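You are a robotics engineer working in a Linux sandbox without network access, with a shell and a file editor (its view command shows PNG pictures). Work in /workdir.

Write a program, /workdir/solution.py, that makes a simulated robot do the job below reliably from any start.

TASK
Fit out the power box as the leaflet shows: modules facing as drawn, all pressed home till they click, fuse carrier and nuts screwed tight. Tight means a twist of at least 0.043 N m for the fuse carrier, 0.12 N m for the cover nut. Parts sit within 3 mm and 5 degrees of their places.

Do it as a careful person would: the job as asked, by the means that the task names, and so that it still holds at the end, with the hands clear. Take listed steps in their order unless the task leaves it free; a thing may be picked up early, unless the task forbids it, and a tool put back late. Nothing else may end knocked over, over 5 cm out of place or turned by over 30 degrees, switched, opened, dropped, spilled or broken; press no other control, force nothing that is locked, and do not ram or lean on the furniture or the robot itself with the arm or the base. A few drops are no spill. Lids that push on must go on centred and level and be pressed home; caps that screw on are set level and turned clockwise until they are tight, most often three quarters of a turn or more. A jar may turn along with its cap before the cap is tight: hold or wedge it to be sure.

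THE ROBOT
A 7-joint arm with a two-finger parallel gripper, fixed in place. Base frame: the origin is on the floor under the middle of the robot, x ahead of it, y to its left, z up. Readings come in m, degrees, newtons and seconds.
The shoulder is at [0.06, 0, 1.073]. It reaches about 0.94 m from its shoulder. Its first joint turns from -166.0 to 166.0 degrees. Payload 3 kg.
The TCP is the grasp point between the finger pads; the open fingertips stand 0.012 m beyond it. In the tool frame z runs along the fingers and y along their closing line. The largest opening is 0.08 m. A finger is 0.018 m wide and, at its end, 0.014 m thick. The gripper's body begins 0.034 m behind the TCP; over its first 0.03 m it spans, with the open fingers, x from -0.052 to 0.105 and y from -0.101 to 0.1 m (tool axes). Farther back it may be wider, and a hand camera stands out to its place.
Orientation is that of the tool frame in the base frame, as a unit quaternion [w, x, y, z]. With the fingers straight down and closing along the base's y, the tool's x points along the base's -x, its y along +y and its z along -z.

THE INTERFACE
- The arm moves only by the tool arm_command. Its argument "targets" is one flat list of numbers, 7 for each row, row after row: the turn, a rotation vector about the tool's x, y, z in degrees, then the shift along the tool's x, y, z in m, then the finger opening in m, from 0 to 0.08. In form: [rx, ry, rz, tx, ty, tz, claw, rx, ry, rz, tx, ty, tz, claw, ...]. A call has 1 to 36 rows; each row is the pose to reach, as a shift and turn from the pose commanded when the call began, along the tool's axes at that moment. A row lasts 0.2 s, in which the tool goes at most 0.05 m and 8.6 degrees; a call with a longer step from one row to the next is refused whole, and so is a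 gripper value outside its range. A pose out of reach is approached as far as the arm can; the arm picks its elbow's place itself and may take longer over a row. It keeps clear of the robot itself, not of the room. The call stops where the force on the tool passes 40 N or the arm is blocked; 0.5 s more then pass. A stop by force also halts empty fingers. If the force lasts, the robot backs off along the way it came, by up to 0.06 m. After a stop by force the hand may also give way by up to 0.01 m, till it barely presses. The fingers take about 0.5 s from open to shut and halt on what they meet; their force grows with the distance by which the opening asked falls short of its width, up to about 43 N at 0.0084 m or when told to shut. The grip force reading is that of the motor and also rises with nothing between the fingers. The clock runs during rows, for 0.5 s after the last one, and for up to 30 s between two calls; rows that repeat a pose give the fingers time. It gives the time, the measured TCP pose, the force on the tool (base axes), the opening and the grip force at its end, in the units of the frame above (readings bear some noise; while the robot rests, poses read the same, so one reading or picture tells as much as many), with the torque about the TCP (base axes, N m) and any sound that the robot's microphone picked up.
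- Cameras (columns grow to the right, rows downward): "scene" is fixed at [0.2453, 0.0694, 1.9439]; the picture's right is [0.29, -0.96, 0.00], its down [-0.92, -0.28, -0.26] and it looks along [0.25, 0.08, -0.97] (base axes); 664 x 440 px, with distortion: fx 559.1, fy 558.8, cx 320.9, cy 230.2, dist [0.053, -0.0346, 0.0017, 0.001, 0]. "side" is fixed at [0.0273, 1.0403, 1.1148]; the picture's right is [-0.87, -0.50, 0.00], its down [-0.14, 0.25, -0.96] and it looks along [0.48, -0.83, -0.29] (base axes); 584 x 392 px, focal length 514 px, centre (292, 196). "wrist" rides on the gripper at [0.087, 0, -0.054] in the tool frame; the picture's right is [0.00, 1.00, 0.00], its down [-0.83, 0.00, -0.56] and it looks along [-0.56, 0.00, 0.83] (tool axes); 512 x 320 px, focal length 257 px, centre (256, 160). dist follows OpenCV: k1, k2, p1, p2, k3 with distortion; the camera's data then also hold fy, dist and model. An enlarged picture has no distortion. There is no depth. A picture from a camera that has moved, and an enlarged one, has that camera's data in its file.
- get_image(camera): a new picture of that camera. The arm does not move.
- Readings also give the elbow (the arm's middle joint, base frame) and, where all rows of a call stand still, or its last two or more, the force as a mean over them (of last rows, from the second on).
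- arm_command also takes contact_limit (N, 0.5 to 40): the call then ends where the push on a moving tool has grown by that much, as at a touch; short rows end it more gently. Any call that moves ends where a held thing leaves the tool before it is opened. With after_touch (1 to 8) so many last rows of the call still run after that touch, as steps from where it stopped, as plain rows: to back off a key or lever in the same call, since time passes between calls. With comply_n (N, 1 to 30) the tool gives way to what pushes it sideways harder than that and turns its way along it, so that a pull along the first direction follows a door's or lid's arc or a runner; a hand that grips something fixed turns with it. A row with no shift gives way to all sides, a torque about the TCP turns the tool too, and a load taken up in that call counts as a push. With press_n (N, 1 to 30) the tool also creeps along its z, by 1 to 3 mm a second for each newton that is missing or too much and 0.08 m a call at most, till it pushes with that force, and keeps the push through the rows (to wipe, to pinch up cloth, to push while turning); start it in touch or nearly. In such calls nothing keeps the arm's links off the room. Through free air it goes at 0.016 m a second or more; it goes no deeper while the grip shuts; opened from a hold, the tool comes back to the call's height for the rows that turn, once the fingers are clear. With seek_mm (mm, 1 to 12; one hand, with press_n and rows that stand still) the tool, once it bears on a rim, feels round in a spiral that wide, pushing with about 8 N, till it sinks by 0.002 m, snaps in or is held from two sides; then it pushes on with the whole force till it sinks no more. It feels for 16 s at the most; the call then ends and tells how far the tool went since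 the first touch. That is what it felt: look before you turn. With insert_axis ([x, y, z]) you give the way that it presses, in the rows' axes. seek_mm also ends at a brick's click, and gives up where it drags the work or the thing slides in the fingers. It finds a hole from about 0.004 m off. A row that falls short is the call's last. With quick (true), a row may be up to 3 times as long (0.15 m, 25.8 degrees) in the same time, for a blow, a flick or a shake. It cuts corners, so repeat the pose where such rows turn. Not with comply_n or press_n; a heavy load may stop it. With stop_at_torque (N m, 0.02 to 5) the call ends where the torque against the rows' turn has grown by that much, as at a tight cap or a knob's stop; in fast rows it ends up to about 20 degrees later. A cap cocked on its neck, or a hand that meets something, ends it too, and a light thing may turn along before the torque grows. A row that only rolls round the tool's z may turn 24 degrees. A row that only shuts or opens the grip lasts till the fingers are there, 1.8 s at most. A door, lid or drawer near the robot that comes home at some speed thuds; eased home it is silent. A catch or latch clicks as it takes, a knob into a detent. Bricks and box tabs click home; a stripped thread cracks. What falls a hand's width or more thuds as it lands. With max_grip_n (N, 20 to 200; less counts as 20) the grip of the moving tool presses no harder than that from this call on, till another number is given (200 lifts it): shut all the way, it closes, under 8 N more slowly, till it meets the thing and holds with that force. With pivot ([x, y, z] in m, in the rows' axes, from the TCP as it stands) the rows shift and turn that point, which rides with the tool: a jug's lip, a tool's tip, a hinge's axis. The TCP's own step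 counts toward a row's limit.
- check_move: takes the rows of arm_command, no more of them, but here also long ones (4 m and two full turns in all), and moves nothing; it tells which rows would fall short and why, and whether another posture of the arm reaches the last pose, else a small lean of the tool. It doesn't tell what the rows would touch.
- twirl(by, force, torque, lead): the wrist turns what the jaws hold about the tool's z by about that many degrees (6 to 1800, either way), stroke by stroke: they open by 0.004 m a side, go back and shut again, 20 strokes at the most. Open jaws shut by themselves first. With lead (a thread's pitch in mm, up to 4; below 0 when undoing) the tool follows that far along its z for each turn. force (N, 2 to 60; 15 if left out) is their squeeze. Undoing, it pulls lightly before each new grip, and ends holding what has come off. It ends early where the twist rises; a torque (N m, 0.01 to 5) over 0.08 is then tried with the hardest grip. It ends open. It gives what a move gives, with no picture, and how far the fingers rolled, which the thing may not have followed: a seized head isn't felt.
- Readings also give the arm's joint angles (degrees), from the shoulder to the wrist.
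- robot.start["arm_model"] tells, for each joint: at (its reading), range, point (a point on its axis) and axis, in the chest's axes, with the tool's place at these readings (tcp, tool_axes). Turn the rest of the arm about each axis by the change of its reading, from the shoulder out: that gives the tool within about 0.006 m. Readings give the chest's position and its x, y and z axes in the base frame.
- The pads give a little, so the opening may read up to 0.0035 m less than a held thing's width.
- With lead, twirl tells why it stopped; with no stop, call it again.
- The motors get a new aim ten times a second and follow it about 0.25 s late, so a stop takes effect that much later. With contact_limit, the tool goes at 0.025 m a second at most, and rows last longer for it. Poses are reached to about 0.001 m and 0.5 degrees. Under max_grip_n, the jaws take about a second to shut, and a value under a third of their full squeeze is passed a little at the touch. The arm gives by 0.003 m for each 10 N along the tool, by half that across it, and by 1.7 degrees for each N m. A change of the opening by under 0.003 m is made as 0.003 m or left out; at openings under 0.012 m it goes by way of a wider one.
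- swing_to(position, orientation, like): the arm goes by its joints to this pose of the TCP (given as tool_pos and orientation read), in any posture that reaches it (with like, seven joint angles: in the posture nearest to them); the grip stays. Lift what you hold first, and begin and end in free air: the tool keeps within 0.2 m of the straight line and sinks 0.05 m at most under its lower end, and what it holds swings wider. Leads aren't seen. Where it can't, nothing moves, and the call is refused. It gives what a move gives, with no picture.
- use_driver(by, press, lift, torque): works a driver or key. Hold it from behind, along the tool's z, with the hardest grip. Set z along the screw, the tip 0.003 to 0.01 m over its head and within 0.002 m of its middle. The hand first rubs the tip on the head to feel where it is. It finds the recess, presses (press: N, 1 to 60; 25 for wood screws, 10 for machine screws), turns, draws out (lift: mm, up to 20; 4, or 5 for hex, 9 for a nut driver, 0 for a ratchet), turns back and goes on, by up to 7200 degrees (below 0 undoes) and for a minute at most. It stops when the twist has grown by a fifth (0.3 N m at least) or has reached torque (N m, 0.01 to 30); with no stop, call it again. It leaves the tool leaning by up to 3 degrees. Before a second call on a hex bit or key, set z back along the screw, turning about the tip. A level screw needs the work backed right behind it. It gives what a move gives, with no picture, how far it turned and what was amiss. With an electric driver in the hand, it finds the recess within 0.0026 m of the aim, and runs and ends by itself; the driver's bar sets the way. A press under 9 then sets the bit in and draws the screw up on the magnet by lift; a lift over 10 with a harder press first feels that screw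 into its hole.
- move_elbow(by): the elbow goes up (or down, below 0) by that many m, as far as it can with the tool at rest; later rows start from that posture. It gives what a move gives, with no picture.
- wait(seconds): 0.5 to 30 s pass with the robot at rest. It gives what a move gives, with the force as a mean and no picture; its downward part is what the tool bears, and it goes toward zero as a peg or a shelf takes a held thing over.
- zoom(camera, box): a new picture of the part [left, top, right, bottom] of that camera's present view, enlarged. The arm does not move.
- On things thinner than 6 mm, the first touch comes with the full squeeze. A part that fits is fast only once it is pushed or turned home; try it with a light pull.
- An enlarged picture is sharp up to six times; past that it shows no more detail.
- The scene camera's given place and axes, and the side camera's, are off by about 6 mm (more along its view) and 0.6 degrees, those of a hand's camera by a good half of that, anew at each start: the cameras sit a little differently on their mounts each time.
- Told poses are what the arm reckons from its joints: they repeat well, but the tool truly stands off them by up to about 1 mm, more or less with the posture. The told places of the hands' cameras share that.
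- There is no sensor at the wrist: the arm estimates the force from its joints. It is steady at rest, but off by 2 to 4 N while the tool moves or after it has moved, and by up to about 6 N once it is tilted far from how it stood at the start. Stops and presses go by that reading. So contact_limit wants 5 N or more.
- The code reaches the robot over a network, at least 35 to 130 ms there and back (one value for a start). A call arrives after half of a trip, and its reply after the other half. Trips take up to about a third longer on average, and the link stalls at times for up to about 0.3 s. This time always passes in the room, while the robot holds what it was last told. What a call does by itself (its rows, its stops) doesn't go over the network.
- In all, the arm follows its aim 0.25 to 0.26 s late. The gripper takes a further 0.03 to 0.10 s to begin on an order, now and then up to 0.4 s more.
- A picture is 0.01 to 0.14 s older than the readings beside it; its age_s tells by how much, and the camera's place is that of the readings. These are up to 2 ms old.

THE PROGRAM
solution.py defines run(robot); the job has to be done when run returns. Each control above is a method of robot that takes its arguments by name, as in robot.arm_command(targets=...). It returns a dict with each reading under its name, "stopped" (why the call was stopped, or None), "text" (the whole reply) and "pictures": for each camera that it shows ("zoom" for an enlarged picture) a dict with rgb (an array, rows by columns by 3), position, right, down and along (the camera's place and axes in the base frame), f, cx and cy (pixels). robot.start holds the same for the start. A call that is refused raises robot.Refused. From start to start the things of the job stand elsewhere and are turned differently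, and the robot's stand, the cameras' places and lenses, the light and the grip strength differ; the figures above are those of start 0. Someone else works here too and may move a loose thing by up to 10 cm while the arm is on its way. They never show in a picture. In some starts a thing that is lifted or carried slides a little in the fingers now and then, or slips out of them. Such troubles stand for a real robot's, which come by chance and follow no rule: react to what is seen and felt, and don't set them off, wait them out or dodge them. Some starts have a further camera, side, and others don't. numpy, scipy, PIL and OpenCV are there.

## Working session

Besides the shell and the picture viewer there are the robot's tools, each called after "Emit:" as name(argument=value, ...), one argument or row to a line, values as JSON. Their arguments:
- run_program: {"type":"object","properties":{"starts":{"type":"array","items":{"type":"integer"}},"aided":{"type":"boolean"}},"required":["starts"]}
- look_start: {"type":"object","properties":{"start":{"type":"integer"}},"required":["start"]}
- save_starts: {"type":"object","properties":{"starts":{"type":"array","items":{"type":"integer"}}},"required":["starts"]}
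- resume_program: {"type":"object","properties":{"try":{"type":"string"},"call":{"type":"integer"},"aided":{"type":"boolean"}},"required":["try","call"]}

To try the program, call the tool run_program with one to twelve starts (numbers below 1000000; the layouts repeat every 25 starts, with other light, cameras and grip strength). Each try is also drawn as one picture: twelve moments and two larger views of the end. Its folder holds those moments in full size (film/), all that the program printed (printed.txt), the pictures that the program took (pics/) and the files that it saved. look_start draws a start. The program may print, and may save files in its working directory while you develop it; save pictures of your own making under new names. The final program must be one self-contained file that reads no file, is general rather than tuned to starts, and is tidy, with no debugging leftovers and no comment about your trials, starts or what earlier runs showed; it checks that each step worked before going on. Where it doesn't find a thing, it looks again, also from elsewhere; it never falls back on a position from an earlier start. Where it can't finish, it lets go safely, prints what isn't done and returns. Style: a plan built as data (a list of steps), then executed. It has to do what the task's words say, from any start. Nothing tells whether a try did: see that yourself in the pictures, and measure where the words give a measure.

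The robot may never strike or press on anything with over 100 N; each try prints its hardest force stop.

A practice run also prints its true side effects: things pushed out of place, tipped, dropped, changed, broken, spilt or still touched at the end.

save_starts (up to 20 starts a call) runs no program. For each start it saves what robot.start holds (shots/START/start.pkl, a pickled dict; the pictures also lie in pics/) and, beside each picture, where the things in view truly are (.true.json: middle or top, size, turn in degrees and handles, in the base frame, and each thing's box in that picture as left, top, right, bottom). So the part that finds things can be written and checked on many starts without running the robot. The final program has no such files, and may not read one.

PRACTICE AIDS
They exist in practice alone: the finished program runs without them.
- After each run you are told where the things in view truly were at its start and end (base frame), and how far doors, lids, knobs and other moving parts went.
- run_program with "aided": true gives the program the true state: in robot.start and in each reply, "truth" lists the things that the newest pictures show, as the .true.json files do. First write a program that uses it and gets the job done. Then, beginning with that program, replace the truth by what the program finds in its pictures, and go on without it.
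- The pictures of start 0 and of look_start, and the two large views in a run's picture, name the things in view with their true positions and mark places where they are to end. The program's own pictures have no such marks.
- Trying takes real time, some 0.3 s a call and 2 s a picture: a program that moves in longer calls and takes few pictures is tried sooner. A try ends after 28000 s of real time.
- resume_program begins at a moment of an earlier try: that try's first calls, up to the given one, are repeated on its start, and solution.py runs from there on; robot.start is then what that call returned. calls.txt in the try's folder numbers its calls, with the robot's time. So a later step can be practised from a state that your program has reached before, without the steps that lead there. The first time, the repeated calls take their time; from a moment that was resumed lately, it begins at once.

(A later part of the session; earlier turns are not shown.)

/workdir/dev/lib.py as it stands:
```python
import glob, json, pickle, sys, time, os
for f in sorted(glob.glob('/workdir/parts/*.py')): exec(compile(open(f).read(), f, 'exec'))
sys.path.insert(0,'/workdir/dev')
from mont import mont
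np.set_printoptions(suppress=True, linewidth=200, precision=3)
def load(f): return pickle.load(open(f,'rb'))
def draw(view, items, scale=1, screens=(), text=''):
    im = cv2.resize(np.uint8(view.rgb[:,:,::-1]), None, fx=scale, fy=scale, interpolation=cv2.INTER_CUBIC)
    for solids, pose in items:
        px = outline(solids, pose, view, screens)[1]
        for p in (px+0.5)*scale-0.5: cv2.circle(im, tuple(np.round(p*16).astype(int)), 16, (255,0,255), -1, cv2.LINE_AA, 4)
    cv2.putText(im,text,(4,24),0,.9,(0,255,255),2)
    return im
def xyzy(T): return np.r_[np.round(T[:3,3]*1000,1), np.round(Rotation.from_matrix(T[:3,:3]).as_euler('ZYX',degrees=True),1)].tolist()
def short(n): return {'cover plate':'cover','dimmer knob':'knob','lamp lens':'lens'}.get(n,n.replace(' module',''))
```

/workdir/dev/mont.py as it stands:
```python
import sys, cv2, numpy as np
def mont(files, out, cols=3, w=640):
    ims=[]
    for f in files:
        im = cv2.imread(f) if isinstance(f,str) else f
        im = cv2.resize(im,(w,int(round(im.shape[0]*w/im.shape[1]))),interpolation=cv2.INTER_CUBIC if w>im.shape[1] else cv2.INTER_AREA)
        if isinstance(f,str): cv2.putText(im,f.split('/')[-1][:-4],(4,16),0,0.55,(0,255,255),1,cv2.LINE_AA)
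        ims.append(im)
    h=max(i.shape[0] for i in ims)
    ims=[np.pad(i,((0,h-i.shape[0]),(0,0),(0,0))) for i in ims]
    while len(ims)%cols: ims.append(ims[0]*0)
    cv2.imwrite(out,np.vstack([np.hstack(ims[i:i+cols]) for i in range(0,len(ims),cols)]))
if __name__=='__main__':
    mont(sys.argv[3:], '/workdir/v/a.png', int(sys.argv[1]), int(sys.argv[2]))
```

```bash
cd /workdir; cat parts/h_*.py
```

```text
# ---------------------------------------------------------------- taking and setting down

HOVER = 0.09
GRIP_HEIGHTS = {**dict.fromkeys(NARROW + SQUARE, .0135), "carrier": .015, "lens": .0145, "knob": .015, "nut": .018, "cover": .0255}


@dataclass
class Grasp:
    """A way to take a part: the tool's pose, what the jaws will span at least and at most, and the posture over it."""
    tool: np.ndarray
    least: float
    width: float
    opening: float
    above: np.ndarray
    cost: float


def pitch_of(tool):
    """By how much the tool leans about its closing line; above 0 the camera's side is the high one."""
    return np.degrees(np.arctan2(tool[2, 0], -tool[2, 2]))


def span_along(thing, axis):
    """Where along an axis the gripped piece of a thing begins and ends."""
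    pieces = thing.solids[-1:] if thing.kind == "cover" else thing.solids
    ends = [apply(thing.pose, piece.points) @ axis + side * piece.rounding for piece in pieces for side in (-1, 1)]
    return np.concatenate(ends).min(), np.concatenate(ends).max()


def upright_grips(kind):
    """The tool's poses, from a part, in which it is mounted."""
    aside = 0.015 if kind == "cover" else 0     # so that the ends of its windows are in view
    return up(GRIP_HEIGHTS[kind]) @ Rz(np.arange(0, 360, 15 if kind in ROUND else 180)) @ DOWN @ shift(aside, 0, 0)


def shortfall(kind, in_hand):
    """How far over its seat a part that is held so has to stay, for the fingertips to go no lower than is right."""
    return max(GRIP_HEIGHTS[kind] - 0.013 - min(finger.floor for finger in fingers(inv(in_hand), 0.03)), 0)


def over_floor(tool, floor):
    """A tool pose, raised as far as its fingertips need to clear a floor."""
    return up(max(floor + 0.0025 - fingers(tool, 0)[0].floor, 0)) @ tool


def grip_centre(part):
    return apply(part.pose, [0, 0, {"cover": .021, "carrier": .008}.get(part.kind, .007)])


def grip_lines(part):
    """The nearly level lines along which the jaws can shut on a part: each one's heading, a point on it, and a cost."""
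    centre = grip_centre(part)
    lines = [(part.pose[:3, 1], centre, 0)]
    if part.kind != "cover":
        lines += [(part.pose[:3, 0], centre, 0), (part.pose[:3, 2], part.middle, 1)]
    if part.kind in ROUND and not 25 < part.tilt < 155:
        lines += [((part.pose @ Rz(yaw))[:3, 0], centre, 0) for yaw in (30, 60, 120, 150)]
    return [(heading(axis), point, cost) for axis, point, cost in lines if abs(axis[2]) < 0.35]


def leaning_grips(part):
    """Tool poses with the jaws flat on two opposite sides of a part, at various leans, each with a cost."""
    return [(over_floor(shift(point) @ Rz(line + side) @ DOWN @ Ry(pitch) @ up(-0.003), part.floor), cost)
            for line, point, cost in grip_lines(part) for side in (-90, 90) for pitch in (0, 15, -15, 25, -25, 35, -35, 45, 52, 60)]


def bite(part, tool):
    """What share of a finger's pad lies over the part."""
    local = inv(part.pose) @ tool
    eye = apply(local, [0, 1, 0])
    rays = apply(local, patch([0, 0.003, 0], 0.008, 0.002)[:, [0, 2, 1]]) - eye
    return np.isfinite([solid.distance(eye, rays)[0] for solid in part.solids if not solid.flat]).any(0).mean()


def makeshift_grips(part):
    """As leaning_grips, for a part that is hard to get at: askew, high up on it or off its middle."""
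    lines = grip_lines(part)
    centre, top = grip_centre(part) if part.kind == "cover" else part.middle, part.corners[:, 2].max()
    for yaw in np.arange(0, 360, 9) + (lines[0][0] if lines else 0):
        askew = min([abs((yaw - line) % 180 - 90) for line, _, _ in lines], default=0)
        asides = (0,) if askew > 14 else (0, -.03, .03) if part.kind == "cover" else (0, -.009, .009, -.015, .015)
        for aside, pitch, high in product(asides, (0, 15, -15, 30, -30, 42, 52, 60), (0, 1, 2)):
            if askew < 10 or part.kind != "cover":
                tool = shift(centre) @ Rz(yaw) @ shift(aside, 0, 0) @ DOWN @ Ry(pitch) @ up(-0.005)
                tool = over_floor(tool, max(part.floor, top - (1, 0.015, 0.009)[high]))
                if (share := bite(part, tool)) > 0.12:
                    yield tool, (askew / 25) ** 2 + 0.5 * bool(aside) + 0.3 * high + 0.4 / share


def rests(kind):
    """How a part can be turned to be let go of on the table, those ways first that leave it nearest to upright."""
    if kind in ROUND:       # from a slant, a cap settles on its foot or on its side
        slants = (90, -90, 110, -110) if kind == "carrier" else (0, 20, -20, 32, -32, 90, -90, 110, -110, 125, -125)
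        return [Ry(slant) @ Rz(spin) for slant in slants for spin in range(0, 180, 30)]
    return [np.eye(4)] if kind == "cover" else [*Ry([0, 81, -81]), *Rx([75, -75]), *Ry([103, -103]), *Rx([103, -103])]


def can_rest(in_hand, rest):
    """Whether the hand is clear of the table when what it holds so is turned as a rest says."""
    tool = rest @ inv(in_hand)
    return abs(tool[2, 1]) < 0.3 and -40 < pitch_of(tool) < 62


class Handler(Bench):
    """Picks parts up, and turns them over on the table until they can be taken the way that they are mounted."""

    def approach(self, tool, opening, part=None, nearest=0.0005):
        """The posture over a tool pose from which the hand comes straight down to it, and its cost; None if it can't."""
        joints = posture(tool)
        above = None if joints is None else posture(up(HOVER) @ tool, joints)
        if above is None or abs(above - joints).max() > 45 or any(abs(above - other).max() < 12 for other in self.refused):
            return None
        obstacles = self.obstacles(part)
        hand = min(arm_gap(joints, obstacles), arm_gap(above, obstacles))
        tips = gaps(blocks_of(fingers(tool, opening)), obstacles[1:]).min()
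        if hand < nearest or tips < 0.0005:
            return None
        cost = (strain(joints) + strain(above)) / 2 + 0.01 / (hand + 0.005) + 0.004 / (tips + 0.003) + 2 * (1 + tool[2, 2]) ** 2
        return above, cost + sum(distance < 0.02 and angle < 12 for distance, angle in (apart(goal, up(HOVER) @ tool) for goal in self.shunned))

    def grasp(self, part, tool, cost, firm):
        """The Grasp for a tool pose, centred between the part's sides; None if there is no room for it."""
        closing = tool[:3, 1]
        low, high = span_along(part, closing)
        tool, width = shift(closing * ((low + high) / 2 - tool[:3, 3] @ closing)) @ tool, high - low
        for slack, tight in ((0.014, 0), (0.007, 1)):
            if width + slack <= 0.08 and (way := self.approach(tool, width + slack, part, 0.0005 if firm else -0.003)):
                turning = apart(self.arm.pose, tool)[1]
                cost += way[1] + tight + 0.7 * (turning > 12) + turning / 300
                return Grasp(tool, width - 0.006 if firm else 0.008, width, width + slack, way[0], cost)
        return None

    def grasps(self, part, grips, firm=True):
        return sorted(filter(None, (self.grasp(part, *grip, firm) for grip in grips)), key=lambda grasp: grasp.cost)

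    def delivery(self, kind, in_hand, width, place):
        """For a part that is held so: its pose at its place, the posture over it and the cost; None if there is none."""
        turns = range(0, 360, 15) if kind in ROUND else (0,) if kind in FACINGS else (0, 180)
        short = up(shortfall(kind, in_hand) + 0.001)
        pitch = pitch_of(place @ inv(in_hand))
        if pitch < -60:     # the camera would hang too low
            return None
        ways = [(place @ Rz(yaw), self.approach(short @ place @ Rz(yaw) @ inv(in_hand), width + 0.008)) for yaw in turns]
        return min(((pose, way[0], way[1] + max(abs(pitch) - 45, 0) / 25) for pose, way in ways if way),
                   key=lambda option: option[2], default=None)

    def final_grasp(self, part, place):
        """The best Grasp with which a part can go straight to its place; None if there is none."""
        frame = part.pose if part.kind == "cover" else shift(part.pose[:3, 3]) @ Rz(heading(part.pose[:, 0]))
        tools = frame @ upright_grips(part.kind) if part.tilt < (40 if part.kind == "cover" else 12) else []
        grips = leaning_grips(part) if part.kind == "carrier" and part.tilt < 135 else [(tool, 0) for tool in tools]
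        options = []
        for grasp in self.grasps(part, grips):
            if len(options) < 10 and (way := self.delivery(part.kind, inv(grasp.tool) @ part.pose, grasp.width, place)):
                options.append((grasp.cost + way[2], grasp))
        return min(options, key=lambda option: option[0], default=(0, None))[1]

    def open_spots(self, part):
        """Some places on the table, well within reach, with much room round them and not far from the part."""
        spots = apply(self.box, [[x, y, -BOX_HEIGHT] for x in np.arange(-.5, .51, .025) for y in np.arange(-.15, .3, .025)])
        room = gaps(shift(spots) @ block((-1, -1, 1), (1, 1, 60)), blocks_of(self.others(part))).min(1) - part.radius
        reach = norm((spots - SHOULDER)[:, :2], axis=1)
        way = norm(spots - part.middle, axis=1) + norm(spots - self.box[:3, 3], axis=1)
        cost = 0.04 / np.clip(room, 1e-4, 0.09) + 8 * np.maximum(abs(reach - 0.5) - 0.1, 0) + way
        chosen = []
        for i in np.argsort(cost):
            if room[i] > 0.01 and len(chosen) < 4 and all(norm(spots[i] - spot) > 0.06 for spot in chosen):
                chosen.append(spots[i])
        return chosen

    def outlook(self, part):
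        """The cost of standing a part up from where it lies, or of laying it down if it is upside down."""
        if part.tilt < 12:
            return 0
        goals = rests(part.kind) if part.tilt > 155 else [np.eye(4)]
        grips = [grip for grip in leaning_grips(part) if any(can_rest(inv(grip[0]) @ part.pose, goal) for goal in goals)]
        return min([grasp.cost for grasp in self.grasps(part, grips)], default=10)

    def landings(self, part, in_hand, width, rest, like):
        """The ways to set a part that is held so down in a rest, from a posture like this: each one's cost and pose."""
        rest = resting(part.kind, rest)
        for rank, spot in enumerate(self.open_spots(part)):
            for yaw in heading(spot - SHOULDER) - heading((rest @ inv(in_hand))[:, 1]) + 90 + np.arange(-120, 211, 30):
                pose = shift(spot) @ Rz(yaw) @ rest
                if way := self.approach(pose @ inv(in_hand), width + 0.014, part):
                    yield way[1] + 0.2 * rank + abs(way[0] - like).max() / 150 + self.outlook(Thing(part.kind, pose)), pose

    def regrasp(self, part):
        """A Grasp, and a pose on the open table to set the part down in: as nearly upright as one move can make it."""
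        grasps, ways = self.grasps(part, leaning_grips(part)), [*rests(part.kind), part.pose]
        if not grasps:
            grasps, ways = self.grasps(part, makeshift_grips(part), firm=False), [part.pose]
        for rest in ways:
            options = []
            for grasp in grasps:
                if len(options) < 50 and can_rest(inv(grasp.tool) @ part.pose, rest):
                    options += [(grasp.cost + cost, grasp, pose) for cost, pose in
                                self.landings(part, inv(grasp.tool) @ part.pose, grasp.width, rest, grasp.above)]
            if options:
                return min(options, key=lambda option: option[0])[1:]
        raise Trouble(f"there is no way to take the {part.kind}")

    def pick(self, part, grasp):
        """From over the part: comes down on it, grips it and lifts it."""
        self.arm.opening = grasp.opening
        closing = grasp.tool[:3, 1]
        self.arm.glide(shift(0.04 * unit([0, 0, 1] - closing * closing[2])) @ grasp.tool)
        self.arm.touch(grasp.tool, 0.004)
        if apart(self.arm.pose, grasp.tool)[0] > 0.005:
            raise Trouble(f"the hand met something on its way down to the {part.kind}")
        self.arm.grip(0)
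        if not grasp.least < self.arm.width < grasp.width + 0.003:
            raise Trouble(f"the jaws missed the {part.kind}")
        self.things.remove(part)
        self.held = Thing(part.kind, inv(self.arm.pose) @ part.pose)
        self.held.pose[1, 3] = (inv(grasp.tool) @ part.pose)[1, 3]
        self.level = Ry(-pitch_of(grasp.tool))
        self.arm.glide(up(HOVER) @ self.arm.pose, step=0.02)

    def check_hold(self):
        if self.arm.width < 0.007:
            raise Trouble(f"the {self.held.kind} has left the hand")

    def look_in_hand(self, view):
        """Measures how the part sits between the jaws; it may have slid along the pads or turned on them."""
        tool, held, screens = self.arm.pose, self.held, fingers(self.arm.pose, self.arm.width)
        self.check_hold()
        before, scale = tool @ held.pose, view.scale(apply(tool, held.middle))

        def fitted(guess, rise):
            return refine(held.solids, guess, view, (.002, .001, rise, .015, .08, .015), [2 * scale, 1.2 * scale, 2.5, 2], screens, tool @ self.level)[0]

        def merit(pose):
            distance, angle = apart(before, pose)
            return edge_gain(held.solids, pose, view, screens) - 800 * distance - 0.3 * angle

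        turns = shift(-tool[:3, 3]) @ tool @ Ry(np.arange(-24, 25, 4)) @ shift(-held.middle) @ held.pose
        spots = apply(tool, patch([0, 0, 0], 0.01, 0.001)[:, [0, 2, 1]] + held.middle)
        hits = search(held.solids, turns, spots, view, edge_maps(view.image, scale), screens)
        pose = max((fitted(guess, 0.002) for guess in [before, *[pose for _, pose in hits[:3]]]), key=merit)
        if held.kind in ROUND:      # too small to tell its distance by its size, unless it has plainly slid
            unmoved = fitted(before, 1e-5)
            if apart(before, unmoved)[0] < 0.002 and merit(unmoved) > merit(pose) - 12:
                pose = unmoved
        held.pose = inv(tool) @ pose

    def hand_view(self):
        picture = self.arm.picture() if self.held.kind == "cover" else self.arm.picture([256, 225], 95)
        return balance(View(picture, self.mount), self.tint)

    def let_go(self, slack):
        """Takes the push off, opens the jaws by some slack if they are on something, and draws straight up."""
        self.arm.ease()
        if slack and self.arm.width > 0.003:
            self.arm.grip(self.arm.width + slack)
        self.held = None
        self.arm.glide(up(HOVER) @ self.arm.pose, step=0.02)

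    def set_down(self, pose):
        """Sets the held part down in a pose on the table and draws back."""
        self.travel(up(HOVER) @ pose @ inv(self.held.pose))
        self.check_hold()
        tool, part = pose @ inv(self.held.pose), Thing(self.held.kind, pose, np.inf)
        self.arm.glide(up(0.022) @ tool, rest=1)
        self.arm.touch(up(-0.005) @ tool)
        self.let_go(0.014)
        self.things.append(part)
        return part

    def withdraw(self):
        """From wherever a trouble has left the hand: raises it, and puts what it still holds on the open table."""
        if self.held and self.arm.width < 0.007:
            self.held = None
        if self.box is None:
            return
        if not self.held and self.arm.opening < self.arm.width - 0.003:
            self.arm.ease()
            self.arm.grip(self.arm.width + 0.008)
        stopped = self.arm.move(up(max(self.box[2, 3] + 0.11 - self.arm.pose[2, 3], 0)) @ self.arm.pose, step=0.01)
        if stopped:
            self.let_go(0.008)
        if self.held:
            self.look_in_hand(self.hand_view())
            part = Thing(self.held.kind, self.arm.pose @ self.held.pose)
            for rest in [*rests(part.kind), DOWN @ self.held.pose]:
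                if can_rest(self.held.pose, rest) and (ways := list(self.landings(part, self.held.pose, self.arm.width, rest, self.arm.joints))):
                    self.set_down(min(ways, key=lambda way: way[0])[1])
                    return
            raise Trouble(f"there is nowhere to put the {part.kind}")

    def stand_clear(self):
        if self.box is not None:
            self.withdraw()
            self.travel(self.lookout(0, -0.16))

    def fetch(self, kind, place):
        """Ends with a part of this kind in the hand, held so that it can go to its place."""
        part, looks = None, 0       # looks counts the close ones since the part last moved
        for _ in range(24):
            if part is None or part.kind != kind:
                part, looks = self.loose(kind), 0
            if kind not in CAPS or part.studied:
                grasp, rest = self.final_grasp(part, place), None
                if grasp is None:
                    grasp, rest = self.regrasp(part)
                distance, angle = apart(self.arm.pose, up(HOVER) @ grasp.tool)
                there = distance < 0.025 and angle < 12
                if not there:
                    self.travel(up(HOVER) @ grasp.tool, grasp.above)
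                if looks >= (1 if there else 3):
                    self.pick(part, grasp)
                    if rest is None:
                        return
                    part, looks = self.set_down(rest), 0
            seen = self.observe(part)
            part, looks = seen, looks + 1 if seen and norm(seen.middle - part.middle) < 0.006 else 0
            if part and may_be(part, kind):
                part.kind = kind
        raise Trouble(f"the {kind} could not be brought into the hand")
```

```bash
cd /workdir; cat parts/i_*.py; cat dev/hooks.py dev/t5.py dev/t15.py dev/sm.sh dev/sl.sh
```

```text
# ---------------------------------------------------------------- fitting

TRIES = 10


@dataclass
class Step:
    """A part and its place from the box. Over that place it may meet a rim at the height entry, and is in under sunk."""
    kind: str
    place: np.ndarray
    entry: float
    sunk: float
    finish: str
    torque: float = 0.0
    lead: float = 0.0


class Fitter(Handler):
    """Mounts parts on the box."""

    entered = None      # the part that is in its place but not yet known to be fast
    setbacks = 0        # how many troubles there were since it went in

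    def sight_box(self, view):
        """The box's pose as it shows in a view, by its own edges and those of the parts on it."""
        mounted = [thing for thing in self.things if thing.mounted and thing.kind in GRIP_HEIGHTS]
        solids = BOX_TOP + [solid.moved(inv(self.box) @ thing.pose) for thing in mounted for solid in thing.solids if solid.paint != "body"]
        screens = fingers(self.arm.pose, self.arm.width)
        if self.held:
            screens.append(Thing("cover's bars" if self.held.kind == "cover" else self.held.kind, self.arm.pose @ self.held.pose))
        return refine(solids, self.box, view, (.002, .002, .002, .004, .004, .008), (5, 4, 3, 2), screens)[0]

    def align(self, seat, height):
        """Holds the part some height over its seat (from the box), as seen together; gives the tool's pose when seated."""
        for _ in range(4):
            self.look_in_hand(self.hand_view())
            tool = self.sight_box(self.view()) @ seat @ inv(self.held.pose)
            off, angle = (tool - self.arm.pose)[:3, 3] + [0, 0, height], apart(tool, self.arm.pose)[1]
            if norm(off[:2]) < 0.0006 and angle < 1:
                break
            self.arm.glide(up(height) @ tool, rest=2)
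        return tool

    def over(self, tool):
        """How much higher the tool is than a pose."""
        return (self.arm.pose - tool)[2, 3]

    def insert(self, step):
        """Brings the held part to its place and lets it in; gives the tool's pose at which it will be home."""
        way = self.delivery(step.kind, self.held.pose, self.arm.width, self.box @ step.place)
        if way is None:
            raise Trouble(f"the {step.kind} can't reach its place as it is held")
        pose, above, _ = way
        self.travel(up(HOVER) @ pose @ inv(self.held.pose), above)
        self.look_in_hand(view := self.hand_view())
        if not faces_right(Thing(step.kind, self.arm.pose @ self.held.pose), view, self.screens()):
            raise Trouble(f"the {step.kind} faces the wrong way in the hand")
        self.arm.glide(up(step.entry + 0.007) @ pose @ inv(self.held.pose), rest=2, contact_limit=12)
        tool = self.align(inv(self.box) @ pose, step.entry + 0.007)
        short = shortfall(step.kind, self.held.pose)
        if short > step.sunk - 0.001 or pitch_of(tool) < -63:
            raise Trouble(f"the {step.kind} has slid too far between the jaws")
        sunk = min(step.sunk, short + 0.003) if short > 0.003 else step.sunk
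        self.arm.heard = ""
        self.arm.touch(up(short or -0.001) @ tool)
        if self.over(tool) > sunk:
            self.check_hold()
            self.arm.move(self.arm.pose, rest=4, press_n=9, seek_mm=4, insert_axis=(-self.arm.pose[2, :3]).tolist())
        self.check_hold()
        if self.over(tool) > step.sunk or norm((self.arm.pose - tool)[:2, 3]) > 0.0045:
            raise Trouble(f"the {step.kind} didn't go into its place")
        self.entered, self.held, self.setbacks = Thing(step.kind, pose, mounted=True), None, 0
        self.things.append(self.entered)
        if short > 0.0005 or tool[2, 2] > -0.995:
            self.let_go(0.008)
            return None
        return tool

    def reach_over(self, height, opening):
        """Goes over the entered part, ready to come straight down to a height on it; gives that tool pose."""
        part = self.entered
        tools = part.pose @ up(height - GRIP_HEIGHTS[part.kind]) @ upright_grips(part.kind)
        ways = [(tool, *way) for tool in tools if (way := self.approach(tool, opening, part))]
        if not ways:
            raise Trouble(f"the {part.kind} can't be reached in its place")
        tool, above, _ = min(ways, key=lambda way: way[2] + apart(self.arm.pose, way[0])[1] / 300)
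        self.travel(up(HOVER) @ tool, above)
        self.arm.opening = opening
        self.arm.glide(up(0.03) @ tool, rest=2)
        return tool

    def press_home(self):
        """Pushes ever harder until the part clicks, and lets go of it."""
        for force in (15, 22, 30, 30):
            if not self.arm.clicked:
                self.arm.move(self.arm.pose, rest=6, press_n=force)
        for _ in range(5):
            if not self.arm.clicked and self.arm.move(up(-0.001) @ self.arm.pose, rest=1):
                break
        self.let_go(0.008)

    def snap(self, step, tool):
        """Presses the part home with the grip that brought it; failing that, with the shut fingertips on its top."""
        if tool is not None:
            self.press_home()
        if not self.arm.clicked:
            self.arm.touch(up(-0.002) @ self.reach_over(CORNERS[step.kind][:, 2].max() + 0.012, 0.0))
            self.press_home()
        if not self.arm.clicked:
            raise Trouble(f"the {step.kind} didn't click")

    def screw(self, step, tool):
        """Runs the part down its thread until it takes the twist asked for, and turns on a little for a margin."""
        if tool is None:
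            width = np.ptp(CORNERS[step.kind][:, 0])
            tool = self.reach_over(GRIP_HEIGHTS[step.kind], width + 0.012)
            self.arm.touch(up(0.004) @ tool)
            self.arm.grip(0)
            if abs(self.arm.width - width) > 0.004:
                self.forget_entered()
                raise Trouble(f"the {step.kind} is no longer in its place")
        self.arm.move(self.arm.pose, rest=4, press_n=5)
        for by, lead in ((360, step.lead), *[(1080, step.lead / 4)] * 3):
            if self.arm.twirl(by, step.torque, lead):
                break
            self.arm.glide(up(0.0015 - self.over(tool)) @ self.arm.pose, step=0.004)
        else:
            raise Trouble(f"the {step.kind} didn't come tight")
        self.arm.twirl(45, 1.5 * step.torque, step.lead / 4)
        self.let_go(0)

    def lay(self, step, tool):
        if tool is not None:
            self.let_go(0.008)

    def sight_entered(self):
        """Whether the entered part is to be seen at its place, and whether it sits right there."""
        part = self.entered
        view, others = self.view(part.middle, part.radius + 0.03), self.screens(part)
        pose = self.sight_box(view) @ inv(self.box) @ part.pose
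        guesses = [Thing(part.kind, fit(part.solids, up(height) @ pose, view, others, (.002, .002, .002, .03, .03, .03), (2, 1.2, 0)))
                   for height in (0, 0.004, 0.008)]
        seen = likeliest(guesses, view, others)
        if seen.likelihood < guesses[0].likelihood + 120:
            seen = guesses[0]
        there, (distance, angle) = seen.likelihood > -150, apart(pose, seen.pose)
        return there, there and distance < 0.0035 and angle < 5 and faces_right(seen, view, others)

    def forget_entered(self):
        self.things.remove(self.entered)
        self.entered = None

    def fit_part(self, step):
        """One try at a step, from where an earlier one left it."""
        tool = None
        if self.entered is None:
            self.fetch(step.kind, self.box @ step.place)
            tool = self.insert(step)
        getattr(self, step.finish)(step, tool)
        if not self.sight_entered()[1]:
            raise Trouble(f"the {step.kind} doesn't sit in its place")
        self.entered = None
        self.wanted.remove(step.kind)
        self.shunned, self.surveys = [], 0

    def recover(self):
        """Frees the hand and looks round anew; a pushed-in part that gives trouble twice is to be taken out again."""
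        self.withdraw()
        if self.entered:
            self.setbacks += 1
            if not self.sight_entered()[0] or self.setbacks > 1 and self.entered.kind not in ("carrier", "nut"):
                self.forget_entered()
        if self.entered is None and len(self.things) > 3:
            self.survey()

    def persist(self, name, action):
        """Does something, and after a trouble tries it again; tells whether it worked."""
        for attempt in range(TRIES):
            try:
                if attempt:
                    self.recover()
                action()
                return True
            except Exception as trouble:        # a fit that breaks down on an odd picture is a trouble, too
                print(f"{name}, try {attempt + 1}: {trouble}")
                self.shunned.append(self.goal)
        return False


PLAN = [
    *[Step(kind, place, .020, .0165, "snap") for kind, place in zip(("socket", "switch", "socket", "switch", "dimmer"), BACK_ROW)],
    *[Step(kind, place, .020, .0165, "snap") for kind, place in
      zip(("fuse", "blank", "main switch", "lamp", "charger", "charger", "data", "data"), FRONT_ROW)],
    Step("carrier", FRONT_ROW[0] @ up(.012), .022, .012, "screw", torque=0.043, lead=2.0),
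    Step("lens", FRONT_ROW[3] @ up(.012), .006, .0038, "snap"),
    Step("knob", BACK_ROW[4] @ up(.012), .009, .006, "snap"),
    Step("cover", np.eye(4), .017, .004, "lay"),
    *[Step("nut", stud @ up(.008), .009, .007, "screw", torque=0.12, lead=0.8) for stud in STUDS],
]


def carry_out(fitter, steps):
    """Takes the steps in their order, and tells which are left undone."""
    steps = list(steps)
    while steps and fitter.persist(steps[0].kind, lambda: fitter.fit_part(steps[0])):
        steps.pop(0)
    return steps


def run(robot):
    fitter = Fitter(Arm(robot), [step.kind for step in PLAN])
    undone = carry_out(fitter, PLAN) if fitter.persist("looking round", fitter.look_round) else PLAN
    fitter.persist("clearing the hand", fitter.stand_clear)
    print("Not done: " + ", ".join(step.kind for step in undone) if undone else "The power box is fitted out.")


# ================================================================ development hooks
import pickle, time, os, traceback, base64
np.set_printoptions(suppress=True, linewidth=200, precision=1)
LOG = open('log.txt', 'w'); DEV = dict(calls=0, pics=0, f=None, t0=time.time())
say = print
def print(*a):
    f = DEV['f']; say('[%d %.0fs]' % (DEV['calls'], f.arm.reading['time'] if f else 0), *a, file=LOG, flush=True)
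def xyzy(T): return np.r_[np.round(T[:3,3]*1000,1), np.round(Rotation.from_matrix(T[:3,:3]).as_euler('ZYX',degrees=True),1)].tolist()
def wrap(cls, name, after=None, before=None):
    old = getattr(cls, name)
    def new(self, *a, **k):
        m = before(self, *a, **k) if before else None
        r = old(self, *a, **k)
        if after: after(self, r, m, *a, **k)
        return r
    setattr(cls, name, new)
def overlay(view, items, text, screens=()):
    im = np.uint8(view.rgb[:, :, ::-1]).copy()
    for solids, pose in items:
        for p in outline(solids, pose, view, screens)[1]: cv2.circle(im, tuple(np.round(p*16).astype(int)), 12, (255,0,255), -1, cv2.LINE_AA, 4)
    cv2.putText(im, '%d %s' % (DEV['calls'], text), (4, 20), 0, .7, (0,255,255), 2)
    cv2.imwrite('o%04d_%s.jpg' % (DEV['calls'], text.split()[0]), im)
def _call(self, r, m, control, **k):
    DEV['calls'] += 1; t = self.reading['text']; head = t[:t.find('time:')].strip().replace('\n', ' ')
    if head or self.reading.get('heard'): print('     >', control, head[:260], '|', self.reading.get('heard') or '')
wrap(Arm, 'call', _call)
def _pic(self, r, m, *a):
    DEV['calls'] += 1; f = DEV['f']
    if KEEP: pickle.dump(dict(r, tool=self.pose, width=self.width, mount=f.mount, tint=f.tint, box=f.box, things=[(t.kind, t.pose, t.mounted) for t in f.things], held=f.held and (f.held.kind, f.held.pose)), open('p%04d.pkl' % DEV['calls'], 'wb'))
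wrap(Arm, 'picture', _pic)
def _view(self, r, m, *a): DEV['view'] = r
wrap(Bench, 'view', _view)
def _note(self, r, m, thing, *a):
    if thing.kind not in ('cover', 'rack') or r:
        print('   saw', thing.kind, round(thing.likelihood), xyzy(inv(self.box) @ thing.pose), '' if r else 'REJECTED')
        overlay(DEV['view'], [(thing.solids, thing.pose)], 'saw %s %d' % (thing.kind, thing.likelihood), self.screens(thing))
wrap(Bench, 'note', _note)
wrap(Bench, 'locate_box', lambda s, r, m: print('box', xyzy(s.box), 'mount', xyzy(s.mount)))
wrap(Bench, 'survey', lambda s, r, m, *a: print('SURVEY', a, 'missing', [k for k in set(s.wanted) if sum(t.kind == k and not t.mounted for t in s.things) < s.wanted.count(k)]))
def _hand(self, r, m, view):
    d = change(self.held.pose @ inv(m), np.eye(4)); sc = fingers(self.arm.pose, self.arm.width + .002)
    print('   in hand', xyzy(inv(self.held.pose)), 'moved', -d[:3]*1000, -np.degrees(d[3:]), 'gain %.0f' % edge_gain(self.held.solids, self.arm.pose @ self.held.pose, view, sc))
    overlay(view, [(self.held.solids, self.arm.pose @ self.held.pose)], 'hand', sc)
wrap(Handler, 'look_in_hand', _hand, lambda s, v: s.held.pose.copy())
wrap(Handler, 'pick', lambda s, r, m, part, g: print('  picked', part.kind, 'width %.1f of %.1f' % (s.arm.width*1000, g.width*1000), 'pitch %.0f cost %.1f' % (np.degrees(np.arctan2(g.tool[2,0], -g.tool[2,2])), g.cost)))
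wrap(Handler, 'set_down', lambda s, r, m, pose: print('  set down', xyzy(inv(s.box) @ pose), 'pitch %.0f' % np.degrees(np.arctan2(s.arm.pose[2,0], -s.arm.pose[2,2]))))
def _sight(self, r, m, view):
    print('   box seen', xyzy(inv(self.box) @ r))
    overlay(view, [(BOX_TOP + [s.moved(inv(self.box) @ t.pose) for t in self.things if t.mounted and t.kind in GRIP_HEIGHTS for s in t.solids], r)], 'box', fingers(self.arm.pose, self.arm.width) + ([Thing(self.held.kind, self.arm.pose @ self.held.pose)] if self.held else []))
wrap(Fitter, 'sight_box', _sight)
def _state(self, step):
    print('STEP', [i for i, s in enumerate(PLAN) if s is step][0], step.kind, 'real %.0f' % (time.time() - DEV['t0']))
    st = {k: v for k, v in self.__dict__.items() if k not in ('arm', 'things', 'held')}
    st = {k: v for k, v in st.items() if k != 'entered'}
    if not os.path.exists('state%02d.pkl' % [i for i, s in enumerate(PLAN) if s is step][0]): pickle.dump((st, [dict(t.__dict__) for t in self.things], self.arm.opening, DEV['calls']), open('state%02d.pkl' % [i for i, s in enumerate(PLAN) if s is step][0], 'wb'))
wrap(Fitter, 'fit_part', before=_state)
def _touch(self, r, m, pose, step=0): print('   touch short by %.1f' % ((self.pose - pose)[2, 3] * 1000), self.force - self.idle)
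wrap(Arm, 'touch', _touch)
wrap(Arm, 'ease', lambda s, r, m: print('   ease', m[0], s.force - s.idle, '%.1f' % ((s.pose - m[1])[2, 3] * 1000)), lambda s: (s.force - s.idle, s.pose))
def _move(self, r, m, pose, step=0, rest=0, **k):
    if 'press_n' in k: print('   press', k['press_n'], 'SEEK' * ('seek_mm' in k), (self.pose - m)[:3, 3] * 1000, self.force - self.idle)
wrap(Arm, 'move', _move, lambda s, *a, **k: s.pose)
wrap(Arm, 'twirl', lambda s, r, m, *a: print('   twirl', a, 'sank %.1f' % ((m - s.pose)[2, 3] * 1000), s.reading['fingers rolled'], r), lambda s, *a: s.pose)
_lk = likeliest
def likeliest(*a):
    DEV['seen'] = _lk(*a); return DEV['seen']
_fr = faces_right
def faces_right(*a):
    keep = DEV.get('seen'); r = _fr(*a); DEV['seen'] = keep; return r
def _confirm(self, r, m):
    seen = DEV['seen']; view = DEV['view']; d = change(self.entered.pose, seen.pose)
    print('  CONFIRM' if r[1] else '  UNCONFIRMED', seen.kind, round(seen.likelihood), r, d[:3] * 1000, np.degrees(d[3:]))
    overlay(view, [(seen.solids, seen.pose)], 'done', self.screens(self.entered))
wrap(Fitter, 'sight_entered', _confirm)
wrap(Handler, 'withdraw', before=lambda s: print('  WITHDRAW', s.held and s.held.kind, s.arm.width, s.box is not None and xyzy(inv(s.box) @ s.arm.pose)))
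_init = Bench.__init__
def _newinit(self, *a): _init(self, *a); DEV['f'] = self
Bench.__init__ = _newinit
def restore(robot, blob):
    st, things, opening, DEV['calls'] = pickle.loads(base64.b64decode(blob))
    f = Fitter(Arm(robot), []); f.__dict__.update(st); f.things = [Thing(**t) for t in things]; f.arm.opening = opening
    return f
_hh = is_open
def is_open(thing, view):
    r = _hh(thing, view); print('    hollowness', thing.kind, int(r)); return r
_sw = Arm.swing
def _swing(self, joints):
    a, t = self.joints, self.reading['time']
    try: _sw(self, joints)
    except Trouble as e: print('     SWING FAILED', a, joints, e); raise
    if abs(self.joints - joints).max() > 25: print('     odd swing', a, joints, self.joints, '%.1f' % (self.reading['time'] - t))
Arm.swing = _swing
def traced(cls, name):
    old = getattr(cls, name)
    def new(self, *a):
        try: return old(self, *a)
        except Trouble: raise
        except Exception: print(traceback.format_exc()); raise
    setattr(cls, name, new)
for name in ('fit_part', 'recover', 'look_round', 'stand_clear'): traced(Fitter, name)
real_run = run
def run(robot):
    try: (dev_run if 'dev_run' in globals() else real_run)(robot)
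    except Exception: print(traceback.format_exc()); say('CRASH', traceback.format_exc()[-300:])
    print('END real %.0f' % (time.time() - DEV['t0']))
KEEP = True
exec(open('/workdir/dev/lib.py').read())
class FakeArm:
    def __init__(s): s.pose=shift(.4,0,1)@DOWN; s.width=.08; s.joints=posture(s.pose)
def state(run,k):
    st,things,op,calls=load(f'/workdir/runs/{run}/state{k:02d}.pkl'); f=Fitter(FakeArm(),[]); f.__dict__.update(st); f.things=[Thing(**t) for t in things]; return f
def pitch(T): return round(np.degrees(np.arctan2(T[2,0],-T[2,2])))
if __name__=='__main__':
    f=state('017_start1',13); p=f.loose('carrier'); p.pose=shift(p.pose[:3,3])@Rz(heading(p.pose[:,2]))@Ry(p.tilt)
    t=time.time(); g,r=f.regrasp(p); print(g.width,g.opening,pitch(g.tool),g.cost,xyzy(inv(f.box)@r),time.time()-t)
    p.pose=r; t=time.time(); g=f.final_grasp(p,f.box@PLAN[13].place); print(g.width,pitch(g.tool),g.cost,time.time()-t)
exec(open('/workdir/dev/t5.py').read().split("if __name__")[0])
import re
def at(run,n):
    d=load(f'/workdir/runs/{run}/p{n:04d}.pkl'); f=Fitter(FakeArm(),[]); f.arm.pose=d['tool']; f.arm.width=d['width']; f.mount,f.tint,f.box=d['mount'],d['tint'],d['box']
    f.things=[Thing(k,p,mounted=m) for k,p,m in d['things']]; f.held=d['held'] and Thing(*d['held']); return f,balance(View(d,f.mount),f.tint)
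if __name__=='__main__':
  out={}
  for run in sys.argv[1:]:
    L=open(f'/workdir/runs/{run}/log.txt').read().split('\n'); first=False
    for l in L:
        m=re.match(r'\[(\d+) ',l)
        if not m: continue
        n=int(m.group(1))
        if 'picked' in l: first=True
        if 'in hand' in l and first:
            first=False; f,v=at(run,n); k=f.held.kind
            if k in ('socket','dimmer','switch','main switch','data'):
                f.look_in_hand(v); g=[Thing(k,f.arm.pose@f.held.pose@Rz(a)) for a in range(0,360,90 if k in SQUARE else 180)]
                likeliest(g,v,fingers(f.arm.pose,f.arm.width)); out.setdefault(('hand',k),[]).append(round(g[0].likelihood-max(t.likelihood for t in g[1:])))
        if ' CONFIRM' in l:
            f,v=at(run,n); p=f.things[-1]; k=p.kind
            if k in ('socket','dimmer','switch','main switch','data'):
                pose=f.sight_box(v)@inv(f.box)@p.pose; o=f.screens(p); pose=fit(p.solids[:2],pose,v,o,(.002,.002,.002,.03,.03,.03),(2,1.2,0))
                g=[Thing(k,pose@Rz(a)) for a in range(0,360,90 if k in SQUARE else 180)]
                likeliest(g,v,o); out.setdefault(('done',k),[]).append(round(g[0].likelihood-max(t.likelihood for t in g[1:])))
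  for k in sorted(out): print(k,sorted(out[k]))
#!/bin/bash
for d in /workdir/runs/$1_*; do echo "== $(basename $d) $(grep -c CONFIRM $d/log.txt) done; $(tail -n 2 $d/log.txt | head -1 | cut -c1-70)"; grep -E "try [0-9]+:|Traceback|Error" $d/log.txt | sed -E 's/^\[([0-9]+) [0-9]+s\]/\1/; s/try [0-9]+: //; s/the hand was stopped: (stopped in row [0-9]+: )?//' | cut -c1-70 | awk '{k=$0; sub(/^[0-9]+ /,"",k); if(k==p){n++} else {if(n>0)printf " (x%d more)",n; printf "%s%s", (NR>1?"; ":""), $0; n=0}; p=k} END{if(n>0)printf " (x%d more)",n; print ""}'; done
#!/bin/bash
# sl.sh RUN_startS A B
awk -v a=$2 -v b=$3 '{n=substr($1,2)+0} n>=a && n<=b' /workdir/runs/$1/log.txt | sed -E 's/^\[([0-9]+) [0-9]+s\] +/\1 /' | cut -c1-${4:-150}
```

```bash
cd /workdir; cat dev/_x.py | head -40; cat dev/lib.py; cat dev/ed.py; dev/sm.sh 040
```

```text
def dev_run(robot):
    globals()['FOLD'] = 180
    f = Fitter(Arm(robot), [s.kind for s in PLAN]); arm = f.arm; f.look_round(); rng = np.random.default_rng(0); out = []
    while len(out) < 220:
        az = rng.uniform(-50, 50)
        pose = shift(*SHOULDER[:2], 0) @ Rz(az) @ shift(rng.uniform(.2, .42), 0, rng.uniform(.85, .88)) @ Rz(rng.uniform(0, 360)) @ DOWN @ Ry(rng.choice([0, 0, 0, 15, -15, 25, -25, 35, -35, 45, 52, 60]))
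        j = posture(pose)
        if j is None or j[3] < 157 or arm_gap(j, f.obstacles()) < .02: continue
        pre = j.copy(); pre[3] = 150
        if link_frames(pre)[-1][2, 3] < .85 or arm_gap(pre, f.obstacles()) < .02 or not f.can_travel(link_frames(pre)[-1]) : continue
        try: f.travel(link_frames(pre)[-1], pre)
        except Trouble: continue
        try: arm.swing(j); ok = 1
        except Trouble as e: ok = 0
        out.append((ok, j, arm.joints)); f.refused = []
        try: arm.swing(pre)
        except Trouble: pass
    pickle.dump(out, open('fold.pkl', 'wb')); say(len(out), sum(o[0] for o in out))
import glob, json, pickle, sys, time, os
for f in sorted(glob.glob('/workdir/parts/*.py')): exec(compile(open(f).read(), f, 'exec'))
sys.path.insert(0,'/workdir/dev')
from mont import mont
np.set_printoptions(suppress=True, linewidth=200, precision=3)
def load(f): return pickle.load(open(f,'rb'))
def draw(view, items, scale=1, screens=(), text=''):
    im = cv2.resize(np.uint8(view.rgb[:,:,::-1]), None, fx=scale, fy=scale, interpolation=cv2.INTER_CUBIC)
    for solids, pose in items:
        px = outline(solids, pose, view, screens)[1]
        for p in (px+0.5)*scale-0.5: cv2.circle(im, tuple(np.round(p*16).astype(int)), 16, (255,0,255), -1, cv2.LINE_AA, 4)
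    cv2.putText(im,text,(4,24),0,.9,(0,255,255),2)
    return im
def xyzy(T): return np.r_[np.round(T[:3,3]*1000,1), np.round(Rotation.from_matrix(T[:3,:3]).as_euler('ZYX',degrees=True),1)].tolist()
def short(n): return {'cover plate':'cover','dimmer knob':'knob','lamp lens':'lens'}.get(n,n.replace(' module',''))
def sub(f,*pairs):
    f='/workdir/'+(f if '/' in f else 'parts/'+[x for x in __import__('os').listdir('/workdir/parts') if x.startswith(f)][0])
    s=open(f).read()
    for a,b in zip(pairs[::2],pairs[1::2]):
        assert a in s,(f,a)
        s=s.replace(a,b)
    open(f,'w').write(s)
def between(f,a,b,new):
    f='/workdir/'+(f if '/' in f else 'parts/'+[x for x in __import__('os').listdir('/workdir/parts') if x.startswith(f)][0])
    s=open(f).read(); i=s.index(a); j=s.index(b,i+1) if b else len(s)
    open(f,'w').write(s[:i]+new+s[j:])
== 040_start1 17 done; [2186 4300s] Lost: ['switch']
63 socket, injected drop; 173 switch, injected drop; 501 switch, the switch is not to be found (x3 more); 1094 dimmer, injected drop; 1243 blank, injected drop; 1270 blank, the hand met something on its way down to the blank; 1350 main switch, the jaws missed the main switch; 1393 main switch, injected drop; 1514 charger, injected drop (x1 more); 1670 data, injected drop; 1799 carrier, injected drop; 1867 lens, injected drop; 2004 nut, injected drop (x1 more)
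== 040_start11 17 done; [2544 4641s] Lost: ['socket']
275 socket, the socket could not be brought into the hand (x3 more); 1133 socket, injected drop; 1209 switch, injected drop; 1264 dimmer, injected drop; 1298 dimmer, the jaws missed the dimmer; 1423 fuse, injected drop; 1551 main switch, injected drop; 1706 charger, injected drop (x1 more); 1819 charger, the jaws missed the charger; 1885 charger, the hand met something on its way down to the charger; 1983 data, the hand met something on its way down to the data; 2028 data, injected drop (x1 more); 2206 carrier, injected drop; 2308 knob, injected drop; 2434 nut, injected drop
== 040_start14 16 done; [1195 1937s] Lost: ['cover']
55 socket, the held thing left the tool; the commanded pose is now the; 193 switch, the held thing left the tool; the commanded pose is now th (x1 more); 338 dimmer, injected drop; 425 fuse, injected drop; 709 data, injected drop (x1 more); 873 carrier, the held thing left the tool; the commanded pose is now t; 896 carrier, injected drop; 1000 knob, injected drop; 1073 cover, injected drop; 1098 cover, there is no way to take the cover (x2 more)
== 040_start17 19 done; [1566 2999s] Lost: []
126 socket, injected drop; 500 fuse, injected drop; 542 fuse, the held thing left the tool; the commanded pose is now the ; 645 blank, the held thing left the tool; the commanded pose is now the (x1 more); 747 blank, injected drop; 910 lamp, injected drop; 1034 charger, injected drop; 1164 data, injected drop; 1241 data, the held thing left the tool; the commanded pose is now the; 1381 knob, injected drop; 1441 cover, injected drop; 1486 nut, injected drop
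== 040_start22 16 done; [1586 3201s] Lost: ['dimmer']
48 socket, injected drop; 129 switch, injected drop; 262 dimmer, injected drop; 448 dimmer, the dimmer is not to be found (x2 more); 871 fuse, the jaws missed the fuse; 1015 main switch, injected drop; 1111 lamp, injected drop; 1260 data, injected drop (x1 more); 1487 nut, injected drop
== 040_start3 19 done; [1148 2260s] Lost: []
114 socket, injected drop; 220 switch, injected drop; 462 main switch, injected drop; 606 charger, injected drop (x1 more); 864 carrier, injected drop; 930 carrier, the carrier is no longer in its place; 1108 nut, injected drop
== 040_start5 17 done; [1673 3147s] Lost: ['main switch']
47 socket, injected drop; 145 switch, injected drop; 217 socket, the socket has left the hand; 460 main switch, the held thing left the tool; the commanded pose is n; 612 main switch, the main switch is not to be found (x2 more); 992 charger, injected drop; 1028 charger, the held thing left the tool; the commanded pose is now ; 1164 data, injected drop (x1 more); 1331 carrier, injected drop; 1406 lens, injected drop; 1427 lens, the jaws missed the lens; 1534 nut, injected drop (x1 more)
== 040_start8 15 done; [1896 3566s] Lost: ['switch', 'charger', 'lens']
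136 socket, injected drop; 225 switch, injected drop; 312 switch, the jaws missed the switch; 499 switch, the switch is not to be found (x1 more); 775 main switch, the held thing left the tool; the commanded pose is n; 888 charger, injected drop; 912 charger, the jaws missed the charger (x2 more); 989 charger, the held thing left the tool; the commanded pose is now t; 1034 charger, injected drop; 1165 data, injected drop; 1207 data, the held thing left the tool; the commanded pose is now the (x1 more); 1319 carrier, injected drop; 1371 carrier, the carrier didn't go into its place; 1446 lens, injected drop; 1518 lens, the jaws missed the lens; 1574 lens, the hand met something on its way down to the lens (x1 more); 1821 nut, injected drop
```

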